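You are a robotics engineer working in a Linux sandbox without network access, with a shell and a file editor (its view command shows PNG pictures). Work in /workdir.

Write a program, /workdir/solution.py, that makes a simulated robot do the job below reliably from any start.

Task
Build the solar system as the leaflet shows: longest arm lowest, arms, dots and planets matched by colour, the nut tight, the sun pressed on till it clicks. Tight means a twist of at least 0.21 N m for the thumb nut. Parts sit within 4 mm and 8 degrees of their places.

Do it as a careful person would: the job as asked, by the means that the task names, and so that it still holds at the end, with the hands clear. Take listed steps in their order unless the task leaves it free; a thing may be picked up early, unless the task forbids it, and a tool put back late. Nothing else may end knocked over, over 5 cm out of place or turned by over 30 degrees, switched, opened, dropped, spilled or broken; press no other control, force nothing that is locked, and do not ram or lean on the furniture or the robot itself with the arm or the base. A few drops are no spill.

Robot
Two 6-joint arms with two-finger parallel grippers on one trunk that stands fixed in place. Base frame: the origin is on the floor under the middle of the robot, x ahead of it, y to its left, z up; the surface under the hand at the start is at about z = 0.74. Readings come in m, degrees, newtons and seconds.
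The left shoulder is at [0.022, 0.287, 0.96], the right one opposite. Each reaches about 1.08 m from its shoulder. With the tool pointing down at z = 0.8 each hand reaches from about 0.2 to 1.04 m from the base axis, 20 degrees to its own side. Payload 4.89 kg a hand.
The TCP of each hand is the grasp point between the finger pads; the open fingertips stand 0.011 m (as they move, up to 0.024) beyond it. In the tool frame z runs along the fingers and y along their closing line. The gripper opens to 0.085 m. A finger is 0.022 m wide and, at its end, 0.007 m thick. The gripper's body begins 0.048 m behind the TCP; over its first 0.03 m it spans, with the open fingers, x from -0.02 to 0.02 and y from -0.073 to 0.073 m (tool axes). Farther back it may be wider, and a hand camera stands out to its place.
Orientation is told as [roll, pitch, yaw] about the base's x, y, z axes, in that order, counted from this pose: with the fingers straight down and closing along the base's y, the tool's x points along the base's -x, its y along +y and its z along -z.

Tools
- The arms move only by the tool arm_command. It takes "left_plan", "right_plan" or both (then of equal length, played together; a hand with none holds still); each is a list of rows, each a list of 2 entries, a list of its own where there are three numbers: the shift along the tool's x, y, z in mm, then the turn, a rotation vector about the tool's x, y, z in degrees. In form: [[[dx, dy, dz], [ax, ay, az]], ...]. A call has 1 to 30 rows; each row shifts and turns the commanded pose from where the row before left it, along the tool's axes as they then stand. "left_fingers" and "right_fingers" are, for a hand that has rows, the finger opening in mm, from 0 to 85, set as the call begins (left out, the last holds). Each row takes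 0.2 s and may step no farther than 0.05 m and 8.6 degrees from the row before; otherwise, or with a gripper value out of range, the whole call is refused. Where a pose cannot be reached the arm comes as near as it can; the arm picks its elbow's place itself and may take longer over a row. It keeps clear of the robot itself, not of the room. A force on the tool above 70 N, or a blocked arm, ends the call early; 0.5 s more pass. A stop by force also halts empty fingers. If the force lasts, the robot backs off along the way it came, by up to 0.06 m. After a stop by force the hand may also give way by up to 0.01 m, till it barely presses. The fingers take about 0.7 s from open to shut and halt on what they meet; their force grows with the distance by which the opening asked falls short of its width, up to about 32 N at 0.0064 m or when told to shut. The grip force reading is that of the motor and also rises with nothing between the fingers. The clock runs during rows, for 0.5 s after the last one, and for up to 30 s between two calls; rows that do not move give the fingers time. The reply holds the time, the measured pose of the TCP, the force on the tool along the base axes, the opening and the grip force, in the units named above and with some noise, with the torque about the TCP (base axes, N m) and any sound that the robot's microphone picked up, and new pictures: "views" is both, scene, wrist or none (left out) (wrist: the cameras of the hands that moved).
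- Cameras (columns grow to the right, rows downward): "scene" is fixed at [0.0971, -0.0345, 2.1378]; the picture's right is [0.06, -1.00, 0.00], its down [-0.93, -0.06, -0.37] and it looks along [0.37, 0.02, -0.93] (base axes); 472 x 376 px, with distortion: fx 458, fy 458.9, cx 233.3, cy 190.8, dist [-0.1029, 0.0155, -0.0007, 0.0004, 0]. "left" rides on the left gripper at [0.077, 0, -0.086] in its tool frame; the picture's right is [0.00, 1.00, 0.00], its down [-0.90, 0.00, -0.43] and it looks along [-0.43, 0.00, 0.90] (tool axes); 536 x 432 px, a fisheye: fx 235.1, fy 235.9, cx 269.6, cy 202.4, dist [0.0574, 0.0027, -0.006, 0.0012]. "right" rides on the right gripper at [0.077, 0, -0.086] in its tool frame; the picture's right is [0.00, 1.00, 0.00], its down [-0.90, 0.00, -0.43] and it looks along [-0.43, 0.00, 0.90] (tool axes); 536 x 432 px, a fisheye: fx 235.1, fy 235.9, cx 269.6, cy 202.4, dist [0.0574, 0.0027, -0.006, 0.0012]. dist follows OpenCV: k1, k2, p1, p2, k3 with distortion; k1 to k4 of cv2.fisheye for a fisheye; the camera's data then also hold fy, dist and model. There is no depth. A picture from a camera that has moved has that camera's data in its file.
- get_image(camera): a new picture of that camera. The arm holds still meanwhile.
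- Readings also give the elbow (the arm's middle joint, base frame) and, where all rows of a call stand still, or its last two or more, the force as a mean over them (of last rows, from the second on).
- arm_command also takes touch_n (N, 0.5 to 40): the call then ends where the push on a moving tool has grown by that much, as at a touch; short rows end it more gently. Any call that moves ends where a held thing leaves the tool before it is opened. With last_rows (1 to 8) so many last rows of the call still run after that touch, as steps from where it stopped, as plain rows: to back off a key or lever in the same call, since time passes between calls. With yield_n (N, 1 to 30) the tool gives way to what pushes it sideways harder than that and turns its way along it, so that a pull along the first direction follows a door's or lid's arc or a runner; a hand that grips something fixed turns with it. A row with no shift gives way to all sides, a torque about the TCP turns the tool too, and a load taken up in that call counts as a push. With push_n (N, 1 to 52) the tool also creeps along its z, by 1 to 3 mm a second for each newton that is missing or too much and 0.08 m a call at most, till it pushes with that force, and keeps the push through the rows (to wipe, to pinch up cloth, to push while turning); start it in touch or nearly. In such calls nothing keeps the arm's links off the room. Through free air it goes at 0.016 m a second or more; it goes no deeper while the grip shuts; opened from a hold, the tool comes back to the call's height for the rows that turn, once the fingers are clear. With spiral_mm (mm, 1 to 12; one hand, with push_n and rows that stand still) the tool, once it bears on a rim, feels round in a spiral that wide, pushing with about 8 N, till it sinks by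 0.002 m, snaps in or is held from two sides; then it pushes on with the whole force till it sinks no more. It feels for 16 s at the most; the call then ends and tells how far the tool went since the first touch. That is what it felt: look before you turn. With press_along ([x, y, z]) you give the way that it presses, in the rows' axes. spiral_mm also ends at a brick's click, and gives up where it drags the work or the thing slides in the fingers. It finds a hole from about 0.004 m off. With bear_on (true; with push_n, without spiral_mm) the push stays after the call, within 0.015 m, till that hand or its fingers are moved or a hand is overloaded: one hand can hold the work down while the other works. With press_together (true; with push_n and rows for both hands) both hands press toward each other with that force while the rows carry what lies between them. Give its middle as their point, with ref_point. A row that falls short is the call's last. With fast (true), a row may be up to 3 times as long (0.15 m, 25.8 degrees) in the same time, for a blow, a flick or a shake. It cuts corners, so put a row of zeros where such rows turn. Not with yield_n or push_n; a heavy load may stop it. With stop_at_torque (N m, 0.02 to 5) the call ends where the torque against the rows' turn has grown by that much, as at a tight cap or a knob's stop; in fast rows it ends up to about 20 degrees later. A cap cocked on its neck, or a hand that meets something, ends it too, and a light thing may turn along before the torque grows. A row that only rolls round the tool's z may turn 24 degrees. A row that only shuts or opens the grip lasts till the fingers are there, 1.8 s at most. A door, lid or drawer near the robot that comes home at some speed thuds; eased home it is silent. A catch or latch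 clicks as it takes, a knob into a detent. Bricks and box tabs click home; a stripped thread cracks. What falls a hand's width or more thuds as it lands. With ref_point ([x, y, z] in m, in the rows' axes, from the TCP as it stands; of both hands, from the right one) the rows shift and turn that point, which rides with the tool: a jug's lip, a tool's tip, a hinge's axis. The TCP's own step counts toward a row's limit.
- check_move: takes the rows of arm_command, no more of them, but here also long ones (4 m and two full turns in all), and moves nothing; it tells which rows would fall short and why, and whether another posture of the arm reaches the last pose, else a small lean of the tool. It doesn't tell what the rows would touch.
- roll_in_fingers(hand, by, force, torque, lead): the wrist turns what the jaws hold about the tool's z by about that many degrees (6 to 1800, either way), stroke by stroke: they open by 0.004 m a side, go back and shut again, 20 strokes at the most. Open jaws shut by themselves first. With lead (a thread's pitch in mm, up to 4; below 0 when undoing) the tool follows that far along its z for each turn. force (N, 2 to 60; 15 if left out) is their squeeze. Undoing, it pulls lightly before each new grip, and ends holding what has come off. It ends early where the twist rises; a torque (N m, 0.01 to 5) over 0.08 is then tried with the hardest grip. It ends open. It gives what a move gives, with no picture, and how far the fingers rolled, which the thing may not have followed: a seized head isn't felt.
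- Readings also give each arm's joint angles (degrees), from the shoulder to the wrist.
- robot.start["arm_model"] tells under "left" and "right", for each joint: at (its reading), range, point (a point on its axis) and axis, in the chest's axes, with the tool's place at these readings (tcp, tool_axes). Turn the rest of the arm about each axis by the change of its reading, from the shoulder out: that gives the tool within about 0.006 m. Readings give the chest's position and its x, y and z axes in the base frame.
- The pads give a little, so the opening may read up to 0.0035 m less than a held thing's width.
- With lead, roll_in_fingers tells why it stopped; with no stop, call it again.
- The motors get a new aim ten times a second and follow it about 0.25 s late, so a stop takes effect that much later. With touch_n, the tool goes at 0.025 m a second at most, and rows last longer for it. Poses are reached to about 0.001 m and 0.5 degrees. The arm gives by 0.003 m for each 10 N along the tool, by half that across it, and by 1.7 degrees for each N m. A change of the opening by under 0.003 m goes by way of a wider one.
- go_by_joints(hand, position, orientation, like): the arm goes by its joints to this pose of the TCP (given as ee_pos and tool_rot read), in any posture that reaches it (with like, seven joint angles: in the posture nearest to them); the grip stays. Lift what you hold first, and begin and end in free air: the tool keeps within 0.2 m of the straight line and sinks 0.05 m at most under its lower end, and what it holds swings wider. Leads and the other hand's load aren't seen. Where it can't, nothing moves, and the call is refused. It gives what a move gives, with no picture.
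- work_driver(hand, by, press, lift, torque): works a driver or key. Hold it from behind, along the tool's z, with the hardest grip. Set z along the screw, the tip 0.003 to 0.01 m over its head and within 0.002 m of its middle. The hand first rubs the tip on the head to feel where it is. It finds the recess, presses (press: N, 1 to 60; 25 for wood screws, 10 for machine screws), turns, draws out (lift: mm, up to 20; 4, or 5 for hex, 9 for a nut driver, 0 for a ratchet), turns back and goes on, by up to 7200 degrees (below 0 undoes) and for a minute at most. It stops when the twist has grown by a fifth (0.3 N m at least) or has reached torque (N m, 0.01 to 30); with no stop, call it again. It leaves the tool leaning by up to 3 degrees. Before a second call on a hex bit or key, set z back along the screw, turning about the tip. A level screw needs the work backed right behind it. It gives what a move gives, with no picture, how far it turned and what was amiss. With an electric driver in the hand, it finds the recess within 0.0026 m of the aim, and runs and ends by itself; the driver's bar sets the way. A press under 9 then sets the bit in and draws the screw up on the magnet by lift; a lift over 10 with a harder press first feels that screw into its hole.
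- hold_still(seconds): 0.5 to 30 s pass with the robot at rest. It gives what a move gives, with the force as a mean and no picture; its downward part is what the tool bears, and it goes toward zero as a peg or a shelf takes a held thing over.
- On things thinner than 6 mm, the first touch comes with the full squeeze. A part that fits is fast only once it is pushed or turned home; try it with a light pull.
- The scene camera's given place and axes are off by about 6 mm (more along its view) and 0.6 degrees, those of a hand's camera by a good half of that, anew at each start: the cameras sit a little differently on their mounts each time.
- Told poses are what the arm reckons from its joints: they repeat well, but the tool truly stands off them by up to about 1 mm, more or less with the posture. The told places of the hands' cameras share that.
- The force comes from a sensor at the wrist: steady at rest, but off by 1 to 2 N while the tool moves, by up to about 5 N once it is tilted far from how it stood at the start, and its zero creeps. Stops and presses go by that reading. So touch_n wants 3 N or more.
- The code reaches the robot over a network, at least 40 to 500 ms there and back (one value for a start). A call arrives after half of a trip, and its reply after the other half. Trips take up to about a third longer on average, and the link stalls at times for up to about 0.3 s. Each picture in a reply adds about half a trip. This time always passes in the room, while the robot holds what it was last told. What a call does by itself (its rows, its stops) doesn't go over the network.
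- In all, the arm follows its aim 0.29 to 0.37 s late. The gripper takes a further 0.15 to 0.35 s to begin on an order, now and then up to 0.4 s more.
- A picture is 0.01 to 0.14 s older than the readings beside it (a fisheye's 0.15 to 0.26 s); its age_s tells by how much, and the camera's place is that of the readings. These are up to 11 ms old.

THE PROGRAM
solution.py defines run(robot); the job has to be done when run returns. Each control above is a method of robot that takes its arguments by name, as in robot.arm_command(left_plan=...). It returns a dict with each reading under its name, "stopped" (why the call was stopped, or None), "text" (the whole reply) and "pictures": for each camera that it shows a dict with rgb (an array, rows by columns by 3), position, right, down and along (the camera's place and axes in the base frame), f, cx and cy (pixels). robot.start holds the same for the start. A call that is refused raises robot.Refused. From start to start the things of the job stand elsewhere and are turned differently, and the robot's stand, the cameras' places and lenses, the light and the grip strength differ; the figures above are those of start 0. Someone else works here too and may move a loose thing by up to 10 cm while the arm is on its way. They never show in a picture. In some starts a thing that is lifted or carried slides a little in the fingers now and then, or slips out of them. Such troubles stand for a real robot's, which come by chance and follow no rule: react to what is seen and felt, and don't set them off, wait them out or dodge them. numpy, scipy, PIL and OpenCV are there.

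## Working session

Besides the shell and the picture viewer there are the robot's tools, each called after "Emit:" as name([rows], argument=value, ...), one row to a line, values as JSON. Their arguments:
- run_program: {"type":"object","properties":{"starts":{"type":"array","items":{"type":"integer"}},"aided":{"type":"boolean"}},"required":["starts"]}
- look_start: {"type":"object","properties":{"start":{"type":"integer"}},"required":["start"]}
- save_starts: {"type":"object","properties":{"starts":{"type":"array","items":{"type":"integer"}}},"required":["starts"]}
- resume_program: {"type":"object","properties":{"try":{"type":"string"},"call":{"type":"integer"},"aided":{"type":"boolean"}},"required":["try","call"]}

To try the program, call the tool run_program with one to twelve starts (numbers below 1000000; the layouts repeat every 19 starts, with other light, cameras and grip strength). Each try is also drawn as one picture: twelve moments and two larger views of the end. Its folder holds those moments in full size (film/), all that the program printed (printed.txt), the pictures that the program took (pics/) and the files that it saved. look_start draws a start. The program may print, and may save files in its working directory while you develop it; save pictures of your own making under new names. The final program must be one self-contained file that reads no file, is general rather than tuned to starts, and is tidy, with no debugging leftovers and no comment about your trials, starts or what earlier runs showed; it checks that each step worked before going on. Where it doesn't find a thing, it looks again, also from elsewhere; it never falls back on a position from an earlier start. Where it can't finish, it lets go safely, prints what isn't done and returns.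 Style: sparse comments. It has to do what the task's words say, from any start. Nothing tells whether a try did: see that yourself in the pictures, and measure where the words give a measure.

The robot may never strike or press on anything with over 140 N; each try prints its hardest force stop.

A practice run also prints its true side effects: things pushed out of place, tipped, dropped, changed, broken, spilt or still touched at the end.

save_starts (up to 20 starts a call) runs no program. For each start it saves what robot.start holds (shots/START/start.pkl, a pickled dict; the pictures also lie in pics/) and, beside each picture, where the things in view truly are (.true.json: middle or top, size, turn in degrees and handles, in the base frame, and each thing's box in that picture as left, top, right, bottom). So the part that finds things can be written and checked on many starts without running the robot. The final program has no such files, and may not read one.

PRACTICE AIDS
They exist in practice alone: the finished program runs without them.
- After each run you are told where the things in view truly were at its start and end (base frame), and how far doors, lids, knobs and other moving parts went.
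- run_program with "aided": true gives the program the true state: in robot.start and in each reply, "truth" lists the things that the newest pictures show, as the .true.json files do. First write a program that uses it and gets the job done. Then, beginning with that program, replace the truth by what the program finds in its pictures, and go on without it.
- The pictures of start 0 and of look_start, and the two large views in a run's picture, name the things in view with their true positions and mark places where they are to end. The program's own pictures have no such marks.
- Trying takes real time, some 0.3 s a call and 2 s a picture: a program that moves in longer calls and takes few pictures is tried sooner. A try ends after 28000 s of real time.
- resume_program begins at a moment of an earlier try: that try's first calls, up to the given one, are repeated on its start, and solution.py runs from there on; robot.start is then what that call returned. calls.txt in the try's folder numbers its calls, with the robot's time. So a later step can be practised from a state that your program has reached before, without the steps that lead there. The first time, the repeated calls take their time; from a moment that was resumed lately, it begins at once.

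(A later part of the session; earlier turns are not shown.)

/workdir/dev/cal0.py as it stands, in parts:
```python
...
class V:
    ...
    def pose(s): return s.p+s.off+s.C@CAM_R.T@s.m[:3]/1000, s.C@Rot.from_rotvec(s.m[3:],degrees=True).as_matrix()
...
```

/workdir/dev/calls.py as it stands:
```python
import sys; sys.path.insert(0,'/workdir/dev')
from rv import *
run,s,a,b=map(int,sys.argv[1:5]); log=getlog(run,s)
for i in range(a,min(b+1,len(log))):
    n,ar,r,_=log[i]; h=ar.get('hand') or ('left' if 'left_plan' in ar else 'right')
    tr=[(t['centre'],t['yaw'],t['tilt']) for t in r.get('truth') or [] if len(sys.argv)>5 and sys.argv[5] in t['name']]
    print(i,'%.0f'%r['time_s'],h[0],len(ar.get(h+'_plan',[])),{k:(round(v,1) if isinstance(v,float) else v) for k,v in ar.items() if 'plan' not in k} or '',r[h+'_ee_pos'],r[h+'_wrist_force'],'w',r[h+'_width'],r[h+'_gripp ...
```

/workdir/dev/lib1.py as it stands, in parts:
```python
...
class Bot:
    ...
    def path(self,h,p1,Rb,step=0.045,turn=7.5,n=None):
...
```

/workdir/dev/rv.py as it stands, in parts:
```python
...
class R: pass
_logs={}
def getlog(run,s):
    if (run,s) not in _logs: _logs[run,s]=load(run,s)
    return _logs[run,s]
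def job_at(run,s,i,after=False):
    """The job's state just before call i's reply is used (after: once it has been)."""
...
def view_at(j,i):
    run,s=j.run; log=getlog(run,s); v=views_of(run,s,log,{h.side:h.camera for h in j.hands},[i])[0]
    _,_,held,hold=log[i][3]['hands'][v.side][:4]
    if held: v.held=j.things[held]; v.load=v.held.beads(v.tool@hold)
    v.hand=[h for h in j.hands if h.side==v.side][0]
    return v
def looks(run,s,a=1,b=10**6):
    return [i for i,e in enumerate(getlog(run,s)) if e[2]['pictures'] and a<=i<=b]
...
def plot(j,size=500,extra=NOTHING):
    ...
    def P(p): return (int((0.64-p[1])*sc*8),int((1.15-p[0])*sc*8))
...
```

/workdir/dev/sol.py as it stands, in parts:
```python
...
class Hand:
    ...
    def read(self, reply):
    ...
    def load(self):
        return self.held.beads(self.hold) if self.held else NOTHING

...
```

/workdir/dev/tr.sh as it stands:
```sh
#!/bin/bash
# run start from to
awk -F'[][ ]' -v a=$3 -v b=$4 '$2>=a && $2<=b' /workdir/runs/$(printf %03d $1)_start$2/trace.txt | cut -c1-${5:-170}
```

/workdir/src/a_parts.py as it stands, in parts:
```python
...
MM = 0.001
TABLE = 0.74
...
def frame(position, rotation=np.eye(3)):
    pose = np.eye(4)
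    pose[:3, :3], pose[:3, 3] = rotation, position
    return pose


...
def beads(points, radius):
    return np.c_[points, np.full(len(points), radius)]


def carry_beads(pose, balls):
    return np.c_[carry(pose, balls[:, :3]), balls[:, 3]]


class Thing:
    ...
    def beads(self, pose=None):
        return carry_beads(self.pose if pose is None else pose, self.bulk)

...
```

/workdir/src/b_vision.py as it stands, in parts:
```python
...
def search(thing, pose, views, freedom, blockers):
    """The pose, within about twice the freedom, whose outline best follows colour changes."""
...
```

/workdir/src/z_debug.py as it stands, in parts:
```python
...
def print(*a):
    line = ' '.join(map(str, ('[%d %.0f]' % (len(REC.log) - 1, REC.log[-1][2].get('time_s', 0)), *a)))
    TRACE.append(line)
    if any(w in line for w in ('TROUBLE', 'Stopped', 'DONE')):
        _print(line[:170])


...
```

Emit:
run_program(starts=[137,142,143,144,146,149], aided=true)

```text
start 137: the program ran to its end; ended at 1942 s after 592 calls; force stops 0; side effects: none; picture: runs/016_start137/film.png
truly, at the start (base frame, m): solar system base middle [0.801, 0.13, 0.818], turned 156.0 degrees; purple planet arm middle [0.726, 0.406, 0.806], turned 83.0 degrees; model neptune middle [0.778, -0.151, 0.755], turned -94.0 degrees; teal planet arm middle [0.618, 0.157, 0.8], turned -68.0 degrees; model uranus middle [0.908, -0.054, 0.755], turned 27.0 degrees; yellow planet arm middle [0.886, 0.394, 0.794], turned 105.0 degrees; model saturn middle [0.865, -0.125, 0.758], turned 7.0 degrees; planet ring middle [0.724, -0.337, 0.757], turned -107.0 degrees; orange planet arm middle [0.633, 0.369, 0.788], turned 57.0 degrees; model jupiter middle [0.922, -0.196,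 0.761], turned 38.0 degrees; red planet arm middle [0.791, 0.375, 0.782], turned 84.0 degrees; model mars middle [0.963, -0.098, 0.75], turned -125.0 degrees; blue planet arm middle [0.587, -0.181, 0.776], turned 141.0 degrees; model earth middle [0.929, -0.386, 0.752], turned 174.0 degrees; white planet arm middle [0.718, -0.152, 0.77], turned -83.0 degrees; model venus middle [0.727, -0.41, 0.752], turned -130.0 degrees
truly, at the end (base frame, m): solar system base middle [0.8, 0.129, 0.818], turned 154.0 degrees; purple planet arm middle [0.726, 0.163, 0.828], turned 156.0 degrees; model neptune middle [0.643, 0.2, 0.9], turned -49.0 degrees; teal planet arm middle [0.824, 0.061, 0.834], turned -71.0 degrees; model uranus middle [0.85, -0.016, 0.9], turned 12.0 degrees; yellow planet arm middle [0.828, 0.186, 0.84], turned 64.0 degrees; model saturn middle [0.859, 0.252, 0.903], turned -24.0 degrees; planet ring middle [0.858, 0.252, 0.902], turned -18.0 degrees; orange planet arm middle [0.749, 0.111, 0.846], turned -161.0 degrees; model jupiter middle [0.688, 0.09, 0.906], turned 143.0 degrees; red planet arm middle [0.841, 0.109, 0.852], turned -25.0 degrees; model mars middle [0.89, 0.087, 0.894], turned -92.0 degrees; blue planet arm middle [0.788, 0.164, 0.858], turned 109.0 degrees; model earth middle [0.772, 0.209, 0.896], turned -105.0 degrees; white planet arm middle [0.787, 0.103, 0.863], turned -116.0 degrees; model venus middle [0.769, 0.069, 0.896], turned -175.0 degrees
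[85 232] TROUBLE teal arm slipped out of the fingers
[179 484] TROUBLE orange arm slipped out of the fingers
[238 636] TROUBLE red arm slipped out of the fingers
[591 1935] DONE

start 142: the program ran to its end; ended at 1387 s after 500 calls; force stops 0; side effects: none; picture: runs/016_start142/film.png
truly, at the start (base frame, m): solar system base middle [0.552, -0.046, 0.818], turned -87.0 degrees; purple planet arm middle [0.539, 0.346, 0.806], turned 72.0 degrees; model neptune middle [0.491, -0.343, 0.755], turned -132.0 degrees; teal planet arm middle [0.529, 0.149, 0.8], turned 10.0 degrees; model uranus middle [0.743, 0.029, 0.755], turned 33.0 degrees; yellow planet arm middle [0.743, 0.206, 0.794], turned 113.0 degrees; model saturn middle [0.544, -0.41, 0.777], turned 73.0 degrees; planet ring middle [0.52, -0.41, 0.757], turned -90.0 degrees; orange planet arm middle [0.44, 0.336, 0.788], turned 90.0 degrees; model jupiter middle [0.74, -0.337, 0.761], turned 44.0 degrees; red planet arm middle [0.643, 0.293, 0.782], turned 99.0 degrees; model mars middle [0.653, -0.282, 0.76], turned 60.0 degrees; blue planet arm middle [0.389, -0.133, 0.776], turned -13.0 degrees; model earth middle [0.466, -0.428, 0.752], turned -105.0 degrees; white planet arm middle [0.533, -0.217, 0.77], turned -91.0 degrees; model venus middle [0.664, -0.491, 0.752], turned 2.0 degrees
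truly, at the end (base frame, m): solar system base middle [0.552, -0.046, 0.818], turned -87.0 degrees; purple planet arm middle [0.555, -0.127, 0.828], turned -87.0 degrees; model neptune middle [0.559, -0.218, 0.9], turned -86.0 degrees; teal planet arm middle [0.6, 0.008, 0.834], turned 48.0 degrees; model uranus middle [0.653, 0.069, 0.9], turned 33.0 degrees; yellow planet arm middle [0.488, -0.05, 0.84], turned -176.0 degrees; model saturn middle [0.416, -0.055, 0.903], turned 176.0 degrees; planet ring middle [0.416, -0.055, 0.902], turned -82.0 degrees; orange planet arm middle [0.592, -0.082, 0.846], turned -42.0 degrees; model jupiter middle [0.639, -0.124, 0.906], turned 44.0 degrees; red planet arm middle [0.549, 0.0, 0.852], turned 93.0 degrees; model mars middle [0.546, 0.054, 0.894], turned 150.0 degrees; blue planet arm middle [0.527, -0.073, 0.858], turned -132.0 degrees; model earth middle [0.496, -0.108, 0.896], turned -105.0 degrees; white planet arm middle [0.581, -0.044, 0.863], turned 3.0 degrees; model venus middle [0.619, -0.043, 0.896], turned 17.0 degrees
[499 1382] DONE

start 143: the program ran to its end; ended at 1810 s after 669 calls; force stops 0; side effects: none; picture: runs/016_start143/film.png
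truly, at the start (base frame, m): solar system base middle [0.676, 0.105, 0.818], turned -28.0 degrees; purple planet arm middle [0.64, 0.335, 0.806], turned 95.0 degrees; model neptune middle [0.86, -0.344, 0.755], turned 13.0 degrees; teal planet arm middle [0.485, 0.464, 0.8], turned 106.0 degrees; model uranus middle [0.844, 0.006, 0.755], turned -159.0 degrees; yellow planet arm middle [0.881, 0.327, 0.794], turned -164.0 degrees; model saturn middle [0.62, -0.426, 0.758], turned 96.0 degrees; planet ring middle [0.623, -0.349, 0.757], turned -89.0 degrees; orange planet arm middle [0.567, 0.307, 0.788], turned 99.0 degrees; model jupiter middle [0.625, -0.35, 0.775], turned 160.0 degrees; red planet arm middle [0.744, 0.326, 0.782], turned 107.0 degrees; model mars middle [0.839, -0.256, 0.75], turned 62.0 degrees; blue planet arm middle [0.485, -0.225, 0.776], turned -113.0 degrees; model earth middle [0.824, -0.092, 0.752], turned -126.0 degrees; white planet arm middle [0.587, -0.208, 0.77], turned -115.0 degrees; model venus middle [0.722, -0.148, 0.752], turned -39.0 degrees
truly, at the end (base frame, m): solar system base middle [0.675, 0.105, 0.818], turned -29.0 degrees; purple planet arm middle [0.747, 0.066, 0.828], turned -28.0 degrees; model neptune middle [0.826, 0.023, 0.9], turned 13.0 degrees; teal planet arm middle [0.655, 0.174, 0.834], turned 106.0 degrees; model uranus middle [0.632, 0.253, 0.9], turned 125.0 degrees; yellow planet arm middle [0.645, 0.05, 0.84], turned -119.0 degrees; model saturn middle [0.609, -0.014, 0.903], turned 20.0 degrees; planet ring middle [0.61, -0.014, 0.902], turned -89.0 degrees; orange planet arm middle [0.728, 0.12, 0.846], turned 16.0 degrees; model jupiter middle [0.788, 0.137, 0.906], turned -157.0 degrees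; red planet arm middle [0.635, 0.127, 0.852], turned 151.0 degrees; model mars middle [0.587, 0.153, 0.894], turned 77.0 degrees; blue planet arm middle [0.685, 0.069, 0.858], turned -74.0 degrees; model earth middle [0.698, 0.025, 0.896], turned -96.0 degrees; white planet arm middle [0.689, 0.131, 0.863], turned 61.0 degrees; model venus middle [0.708, 0.165, 0.896], turned -54.0 degrees
[86 220] TROUBLE purple arm slipped out of the fingers
[187 478] TROUBLE orange arm slipped out of the fingers
[230 569] TROUBLE orange arm slipped out of the fingers
[562 1562] TROUBLE jupiter does not find its seat
[570 1582] TROUBLE jupiter slipped out of the fingers
[668 1804] DONE

start 144: the program ran to its end; ended at 1285 s after 483 calls; force stops 0; side effects: none; picture: runs/016_start144/film.png
truly, at the start (base frame, m): solar system base middle [0.545, 0.066, 0.818], turned -84.0 degrees; purple planet arm middle [0.568, 0.465, 0.806], turned 99.0 degrees; model neptune middle [0.777, -0.191, 0.755], turned -15.0 degrees; teal planet arm middle [0.373, 0.454, 0.8], turned 83.0 degrees; model uranus middle [0.494, -0.231, 0.755], turned -7.0 degrees; yellow planet arm middle [0.712, 0.249, 0.794], turned 7.0 degrees; model saturn middle [0.54, -0.335, 0.772], turned -127.0 degrees; planet ring middle [0.538, -0.337, 0.757], turned -78.0 degrees; orange planet arm middle [0.477, 0.4, 0.788], turned -99.0 degrees; model jupiter middle [0.683, -0.397, 0.761], turned -175.0 degrees; red planet arm middle [0.46, 0.244, 0.782], turned 171.0 degrees; model mars middle [0.551, -0.407, 0.75], turned 46.0 degrees; blue planet arm middle [0.379, -0.018, 0.776], turned -70.0 degrees; model earth middle [0.768, 0.083, 0.752], turned 20.0 degrees; white planet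 arm middle [0.514, -0.093, 0.77], turned -21.0 degrees; model venus middle [0.683, -0.037, 0.752], turned 70.0 degrees
truly, at the end (base frame, m): solar system base middle [0.545, 0.066, 0.818], turned -84.0 degrees; purple planet arm middle [0.553, -0.015, 0.828], turned -84.0 degrees; model neptune middle [0.562, -0.106, 0.9], turned -30.0 degrees; teal planet arm middle [0.591, 0.122, 0.834], turned 50.0 degrees; model uranus middle [0.643, 0.185, 0.9], turned 23.0 degrees; yellow planet arm middle [0.483, 0.059, 0.84], turned -174.0 degrees; model saturn middle [0.41, 0.051, 0.903], turned 100.0 degrees; planet ring middle [0.41, 0.051, 0.902], turned -77.0 degrees; orange planet arm middle [0.588, 0.031, 0.846], turned -39.0 degrees; model jupiter middle [0.637, -0.009, 0.906], turned -160.0 degrees; red planet arm middle [0.541, 0.111, 0.852], turned 96.0 degrees; model mars middle [0.536, 0.165, 0.894], turned 165.0 degrees; blue planet arm middle [0.522, 0.037, 0.858], turned -129.0 degrees; model earth middle [0.492, 0.001, 0.896], turned -10.0 degrees; white planet arm middle [0.574, 0.068, 0.863], turned 5.0 degrees; model venus middle [0.613, 0.072, 0.896], turned 39.0 degrees
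[482 1279] DONE

start 146: the program ran to its end; ended at 1620 s after 606 calls; force stops 0; side effects: none; picture: runs/016_start146/film.png
truly, at the start (base frame, m): solar system base middle [0.715, 0.15, 0.818], turned -90.0 degrees; purple planet arm middle [0.72, 0.482, 0.806], turned 82.0 degrees; model neptune middle [0.883, -0.142, 0.765], turned 42.0 degrees; teal planet arm middle [0.545, 0.303, 0.8], turned 102.0 degrees; model uranus middle [0.583, 0.105, 0.755], turned 101.0 degrees; yellow planet arm middle [0.85, 0.413, 0.794], turned -123.0 degrees; model saturn middle [0.929, -0.257, 0.759], turned 161.0 degrees; planet ring middle [0.667, -0.276, 0.757], turned -63.0 degrees; orange planet arm middle [0.626, 0.404, 0.788], turned 94.0 degrees; model jupiter middle [0.662, 0.028, 0.761], turned -85.0 degrees; red planet arm middle [0.714, 0.307, 0.782], turned 51.0 degrees; model mars middle [0.688, -0.271, 0.769], turned -157.0 degrees; blue planet arm middle [0.542, -0.113, 0.776], turned -110.0 degrees; model earth middle [0.822, -0.01, 0.752], turned -8.0 degrees; white planet arm middle [0.7, -0.063, 0.77], turned -87.0 degrees; model venus middle [0.598, -0.297, 0.752], turned 2.0 degrees
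truly, at the end (base frame, m): solar system base middle [0.715, 0.15, 0.818], turned -90.0 degrees; purple planet arm middle [0.713, 0.068, 0.828], turned -92.0 degrees; model neptune middle [0.71, -0.022, 0.9], turned 161.0 degrees; teal planet arm middle [0.766, 0.201, 0.834], turned 45.0 degrees; model uranus middle [0.823, 0.259, 0.9], turned -4.0 degrees; yellow planet arm middle [0.652, 0.149, 0.84], turned -180.0 degrees; model saturn middle [0.579, 0.148, 0.903], turned -60.0 degrees; planet ring middle [0.58, 0.148, 0.902], turned -89.0 degrees; orange planet arm middle [0.754, 0.112, 0.846], turned -45.0 degrees; model jupiter middle [0.8, 0.067, 0.906], turned 155.0 degrees; red planet arm middle [0.715, 0.195, 0.852], turned 90.0 degrees; model mars middle [0.714, 0.25, 0.894], turned -157.0 degrees; blue planet arm middle [0.689, 0.123, 0.858], turned -135.0 degrees; model earth middle [0.656, 0.09, 0.896], turned -173.0 degrees; white planet arm middle [0.744, 0.15, 0.863], turned 0.0 degrees; model venus middle [0.783, 0.151, 0.896], turned -20.0 degrees
[395 1122] TROUBLE the fingers shut to 0 mm on mercury
[605 1614] DONE

start 149: the program ran to its end; ended at 1407 s after 479 calls; force stops 0; side effects: solar arm uranus on the floor; picture: runs/016_start149/film.png
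truly, at the start (base frame, m): solar system base middle [0.69, 0.214, 0.818], turned 115.0 degrees; purple planet arm middle [0.594, 0.49, 0.806], turned 86.0 degrees; model neptune middle [0.581, -0.332, 0.755], turned -101.0 degrees; teal planet arm middle [0.474, 0.224, 0.8], turned -19.0 degrees; model uranus middle [0.732, -0.286, 0.765], turned -46.0 degrees; yellow planet arm middle [0.774, 0.401, 0.794], turned -2.0 degrees; model saturn middle [0.522, -0.195, 0.758], turned -176.0 degrees; planet ring middle [0.543, -0.262, 0.757], turned -94.0 degrees; orange planet arm middle [0.504, 0.372, 0.788], turned -99.0 degrees; model jupiter middle [0.842, -0.113, 0.761], turned 40.0 degrees; red planet arm middle [0.652, 0.424, 0.782], turned 95.0 degrees; model mars middle [0.785, -0.165, 0.75], turned 43.0 degrees; blue planet arm middle [0.443, -0.152, 0.776], turned 115.0 degrees; model earth middle [0.529, 0.06, 0.752], turned 174.0 degrees; white planet arm middle [0.528, -0.107, 0.77], turned -81.0 degrees; model venus middle [0.613, -0.25, 0.752], turned 17.0 degrees
truly, at the end (base frame, m): solar system base middle [0.69, 0.214, 0.818], turned 115.0 degrees; purple planet arm middle [0.655, 0.292, 0.828], turned 115.0 degrees; model neptune middle [0.581, -0.332, 0.755], turned -101.0 degrees; teal planet arm middle [0.387, 0.23, 0.011], turned 6.0 degrees; model uranus middle [0.732, -0.286, 0.765], turned -46.0 degrees; yellow planet arm middle [0.774, 0.401, 0.794], turned -2.0 degrees; model saturn middle [0.522, -0.195, 0.758], turned -176.0 degrees; planet ring middle [0.543, -0.262, 0.757], turned -94.0 degrees; orange planet arm middle [0.504, 0.372, 0.788], turned -99.0 degrees; model jupiter middle [0.842, -0.113, 0.761], turned 35.0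 degrees; red planet arm middle [0.652, 0.424, 0.782], turned 95.0 degrees; model mars middle [0.785, -0.165, 0.75], turned 43.0 degrees; blue planet arm middle [0.443, -0.152, 0.776], turned 115.0 degrees; model earth middle [0.529, 0.06, 0.752], turned 174.0 degrees; white planet arm middle [0.528, -0.107, 0.77], turned -81.0 degrees; model venus middle [0.613, -0.25, 0.752], turned 17.0 degrees
[94 224] TROUBLE teal arm slipped out of the fingers
[125 298] TROUBLE teal arm is not in sight
[160 407] TROUBLE teal arm is not in sight
[195 514] TROUBLE teal arm is not in sight
[230 619] TROUBLE teal arm is not in sight
[265 724] TROUBLE teal arm is not in sight
[300 832] TROUBLE teal arm is not in sight
[335 944] TROUBLE teal arm is not in sight
[370 1050] TROUBLE teal arm is not in sight
[405 1153] TROUBLE teal arm is not in sight
[440 1259] TROUBLE teal arm is not in sight
[475 1373] TROUBLE teal arm is not in sight
[475 1373] Stopped: too many tries. Not done: teal arm, yellow arm, orange arm, red arm, blue arm, white arm, grey arm, nut, mars, earth, venus, mercury, neptune, uranus,
```

```bash
cd /workdir; bash dev/tr.sh 16 149 84 96; python3 dev/calls.py 16 149 90 96 'teal arm' | cut -c1-260; python3 - <<'E'
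import sys; sys.path.insert(0,'dev')
from rv import *
np.set_printoptions(precision=3)
log=getlog(16,149); j=job_at(16,149,93,True); h=j.hands[0]; p=h.pose; P=[]
for d,w in log[94][1]['left_plan']:
    p=p@frame(np.array(d)*MM,Rotation.from_rotvec(w,degrees=True).as_matrix()); P.append(carry_beads(p,h.load()))
print(len(P),j.area,[tuple(b[:,:3].mean(0).round(2).tolist()) for b in P[::2]])
a=plot(j,648,np.vstack([b[::4] for b in P[::3]])); v=view_at(j,looks(16,149,96)[5])
cv2.imwrite('tmp/a.png',np.hstack([a,v.rgb[::-1,::-1,::-1]]))
E
grep -h -A3 "down 0 left" runs/016_start1{37,42,43,44,46}/trace.txt | grep -E "seated (purple|orange)" | cut -c1-90
```

```text
[84 200]  seated purple arm 0.85 [ 0.28 -0.29  0.1 ] [-0.21 -0.06  0.05]
[88 212] pick teal arm left mount cost 1.6 tilt 35 share 0.85 
[93 222]  hold teal arm 0.90/0.89 [ 0.22 -0.24  0.17] [-0.03  0.    0.05] 
[94 224] TROUBLE teal arm slipped out of the fingers
90 218 l 15 {'touch_n': 5} [0.4112, 0.2448, 0.7684] [-0.7, 0.7, 0.4] w 0.0423 0.0  
91 219 l 2 {'left_fingers': 0.0} [0.4112, 0.2448, 0.7684] [-0.4, 0.7, 0.2] w 0.0297 44.9  
92 221 l 5  [0.4109, 0.2451, 0.8234] [-0.7, 0.5, -0.9] w 0.0297 44.7  
93 222 l 1 {'views': 'wrist'} [0.4109, 0.2451, 0.8233] [-0.8, 0.7, -1.1] w 0.0297 44.8  
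94 224 l 19  [0.4748, 0.2354, 0.9916] [-0.9, 0.4, -0.6] w 0.0 34.8 stopped in row 9 (left hand): the held t thud, thud, thud
95 227 l 8 {'left_fingers': 85.0} [0.4965, 0.4209, 1.0292] [-0.4, -0.8, 0.9] w 0.0851 0.0  
96 228 l 1 {'views': 'wrist'} [0.4965, 0.4209, 1.0292] [-0.4, -0.3, 0.7] w 0.0851 0.0  
19 (array([ 0.397, -0.354]), array([0.847, 0.58 ])) [(0.5, 0.22, 0.84), (0.5, 0.22, 0.93), (0.51, 0.2, 0.99), (0.54, 0.18, 1.0), (0.57, 0.16, 1.0), (0.59, 0.14, 1.0), (0.61, 0.13, 1.0), (0.64, 0.12, 0.99), (0.66, 0.12, 0.98), (0.66, 0.12, 0.97)]
[77 210]  seated purple arm 0.70 [-0.12  0.12 -0.12] [ 0.1  -0.    0.86]
[230 614]  seated orange arm 0.80 [0.14 0.06 0.1 ] [ 0.01 -0.04  1.03]
[95 255]  seated purple arm 0.94 [-0.2   0.17  0.04] [-0.39 -0.18  2.34]
[102 272]  seated purple arm 0.87 [-0.11  0.15  0.15] [-0.32 -0.05 -0.6 ]
[183 491]  seated orange arm 0.79 [0.1  0.43 0.25] [-0.35 -0.08  0.06]
[138 351]  seated purple arm 0.87 [-0.06 -0.12 -0.14] [ 0.03 -0.04  0.93]
[295 726]  seated orange arm 0.82 [ 0.24 -0.02  0.08] [ 0.06  0.01 -0.06]
[95 236]  seated purple arm 0.88 [-0.21  0.    0.15] [-0.39 -0.04  2.38]
[102 251]  seated purple arm 0.85 [-0.35  0.05  0.01] [-0.01 -0.07 -0.22]
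[163 401]  seated orange arm 0.80 [ 0.1  -0.14  0.05] [-0.15  0.01 -0.13]
[95 223]  seated purple arm 0.97 [ 0.27 -0.11 -0.29] [-0.08 -0.06  2.72]
[102 239]  seated purple arm 0.97 [-0.11 -0.1   0.1 ] [-0.06  0.01 -2.17]
[165 397]  seated orange arm 0.78 [-0.01 -0.3   0.27] [-0.01  0.02 -0.17]
```

View /workdir/tmp/a.png

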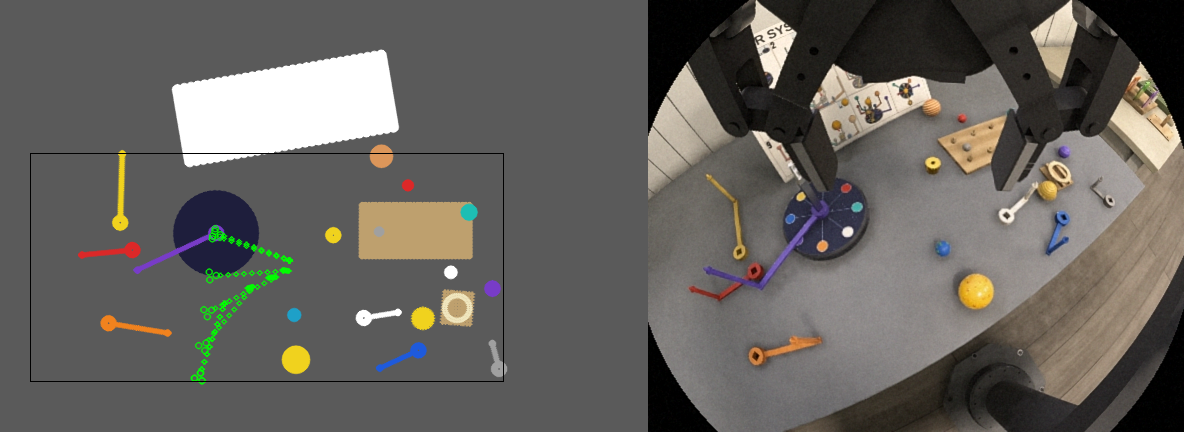

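```bash
cd /workdir; cat > tmp/slips.py <<'E'
import sys,re; sys.path.insert(0,'dev')
from rv import *
C=[]
for d in sorted(glob.glob('runs/01[1-9]_start*')):
    run,s=map(int,re.findall(r'\d+',d))
    if not os.path.exists(d+'/log.pkl'): continue
    cs=[]
    for l in open(d+'/trace.txt'):
        m=re.match(r'\[(\d+) \d+\] pick (\w+)( arm)? (\w+) (\w+) cost \S+ tilt (\S+)',l)
        if m: cs.append(dict(run=run,s=s,i=int(m[1]),n=m[2],arm=bool(m[3]),side=m[4],tilt=int(m[6]),made=False,slip=0))
        if '(made)' in l: cs[-1]['made']=True
        if 'slipped' in l and not cs[-1]['made']: cs[-1]['slip']=int(l[1:].split()[0])
    if any(c['slip'] for c in cs):
        log=load(run,s); g=max(e[2].get('left_gripper_force',0) for e in log); out=[]
        for k,c in enumerate(cs):
            if c['slip']:
                e=log[c['slip']]; r=re.search(r'row (\d+)',e[2].get('stopped') or '')
                out.append('#%d %s t%d +%d r%s/%d'%(k,c['n'],c['tilt'],c['slip']-c['i'],r and r[1],len(e[1][c['side']+'_plan'])))
        print(run,s,len(cs),'F%.0f'%g,'; '.join(out)); C+=[c for c in cs if not c['made']]
for key in (lambda c:c['n'] if c['arm'] else 'other',lambda c:c['arm'] and 10*round(c['tilt']/10+.01)):
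    G=collections.defaultdict(list)
    for c in C: G[str(key(c))].append(bool(c['slip']))
    print({k:'%d/%d'%(sum(v),len(v)) for k,v in G.items()})
E
python3 tmp/slips.py; python3 dev/calls.py 16 146 95 102 'purple arm' | cut -c1-190
```

```text
11 14 11 F34 #1 orange t0 +4 r5/5; #10 nut t-1 +29 r7/7
11 18 18 F28 #7 white t25 +5 r1/1
11 4 12 F22 #5 red t35 +4 r5/5; #8 white t25 +6 r8/13
12 100 22 F38 #4 red t35 +4 rNone/5; #12 grey t35 +72 r11/15
12 103 34 F42 #8 grey t0 +4 r5/5; #24 jupiter t20 +6 r16/16
12 105 28 F34 #20 neptune t20 +4 r5/5
12 95 22 F45 #2 purple t45 +6 r9/30
13 109 29 F22 #24 jupiter t20 +6 r10/12
14 117 18 F44 #5 teal t35 +6 r12/30
14 130 34 F45 #7 red t35 +4 r5/5
16 137 23 F22 #1 teal t45 +4 rNone/5; #5 orange t35 +4 rNone/5; #7 red t35 +4 r5/5
16 143 25 F22 #1 purple t45 +4 r5/5; #5 orange t35 +4 rNone/5; #6 orange t30 +4 rNone/5; #21 jupiter t20 +19 r11/12
16 149 2 F45 #1 teal t35 +6 r9/19
{'purple': '2/18', 'orange': '4/20', 'teal': '3/20', 'yellow': '0/15', 'red': '4/17', 'blue': '0/12', 'white': '2/15', 'grey': '2/15', 'other': '5/111'}
{'50': '3/26', '0': '2/12', '40': '9/65', '30': '3/18', 'False': '5/111', '-40': '0/4', '10': '0/2', '-10': '0/1', '-30': '0/1', '-20': '0/3'}
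95 223 l 1 {'views': 'wrist'} [0.7129, 0.1418, 0.9711] [-2.0, -2.0, -1.1] w 0.0425 0.1  
96 225 l 5 {'left_fingers': 41.9} [0.7121, 0.1416, 0.9244] [-1.6, -2.2, -1.0] w 0.0425 0.1  
97 231 l 28 {'touch_n': 5} [0.7126, 0.1403, 0.7896] [-1.6, -1.0, -0.7] w 0.0425 0.1  
98 232 l 2 {'left_fingers': 0.0} [0.7122, 0.1408, 0.7895] [-3.7, -0.2, -1.1] w 0.0299 32.9  
99 234 l 3  [0.7118, 0.1412, 0.7893] [-5.6, 1.9, 0.2] w 0.0299 32.5  
100 236 l 2 {'left_fingers': 41.9} [0.7118, 0.1412, 0.7893] [-1.6, -1.9, -2.0] w 0.0425 0.0  
101 238 l 8  [0.7121, 0.1406, 0.975] [-1.9, -1.8, -2.0] w 0.0425 0.0  
102 239 l 1 {'views': 'wrist'} [0.7122, 0.1406, 0.9748] [-1.6, -1.6, -1.9] w 0.0425 0.1  
```

```bash
cd /workdir && cat > tmp/drops.py <<'E'
import sys,re; sys.path.insert(0,'dev')
from rv import *
import rv
R=[]
for d in sorted(glob.glob('runs/01[1-9]_start*')):
    run,s=map(int,re.findall(r'\d+',d))
    if not os.path.exists(d+'/log.pkl'): continue
    made=None; rv._logs.clear(); L=open(d+'/trace.txt').read().split('\n')
    for n,l in enumerate(L):
        if '(made) drop' in l: made=int(l[1:].split()[0])+1
        m=re.match(r'\[(\d+) \d+\] TROUBLE (.*) slipped',l)
        if not m: continue
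        i=made or int(m[1]); real=made is None; made=None; log=getlog(run,s); name=m[2]
        k=i
        while not any(h[2]==name for h in log[k][3]['hands'].values()): k-=1
        j=job_at(run,s,k); h=[h for h in j.hands if h.held][0]; h.read(log[i if real else i-1][2]); c=carry_beads(h.pose,h.load())[:,:3].mean(0)
        rows=log[i][1][h.side+'_plan']; r=re.search(r'row (\d+)',log[i][2].get('stopped') or ''); row=rows[min(len(rows)-1,max(0,int(r[1])-3) if r and real else 1)]
        v=np.linalg.norm((h.pose[:3,:3]@row[0])[:2])/200
        nxt=[int(x[1:].split()[0]) for x in L[n:] if 'hold '+name in x]
        if nxt: e=log[nxt[0]][3]['poses'][name][0]; dist=np.linalg.norm((h.held.beads(e)[:,:3].mean(0)-c)[:2])
        else: dist=9.99
        R.append((h.held.kind,round(c[2]-TABLE,2),v,dist,real,c[0]))
for kind in ('arm','ball','nut','ring'):
    for lab,f in (('low',lambda r:r[1]<0.13),('high slow',lambda r:r[1]>=0.13 and r[2]<0.07),('high fast',lambda r:r[1]>=0.13 and r[2]>=0.07)):
        print(kind,lab,' '.join('%.0f%s'%(r[3]*100,'*'*r[4]) for r in sorted(R,key=lambda r:r[3]) if r[0]==kind and f(r)))
E
python3 tmp/drops.py
```

```text
Traceback (most recent call last):
  File "/workdir/tmp/drops.py", line 15, in <module>
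    while not any(h[2]==name for h in log[k][3]['hands'].values()): k-=1
                                      ~~~~~~~~~^^^^^^^^^
TypeError: 'NoneType' object is not subscriptable
```

```bash
cd /workdir && wc -l src/*.py
```

```text
   270 src/a_parts.py
   259 src/b_vision.py
   216 src/c_finding.py
   286 src/d_robot.py
   236 src/e_scene.py
   336 src/f_planning.py
   382 src/g_job.py
    57 src/z_debug.py
  2042 total
```

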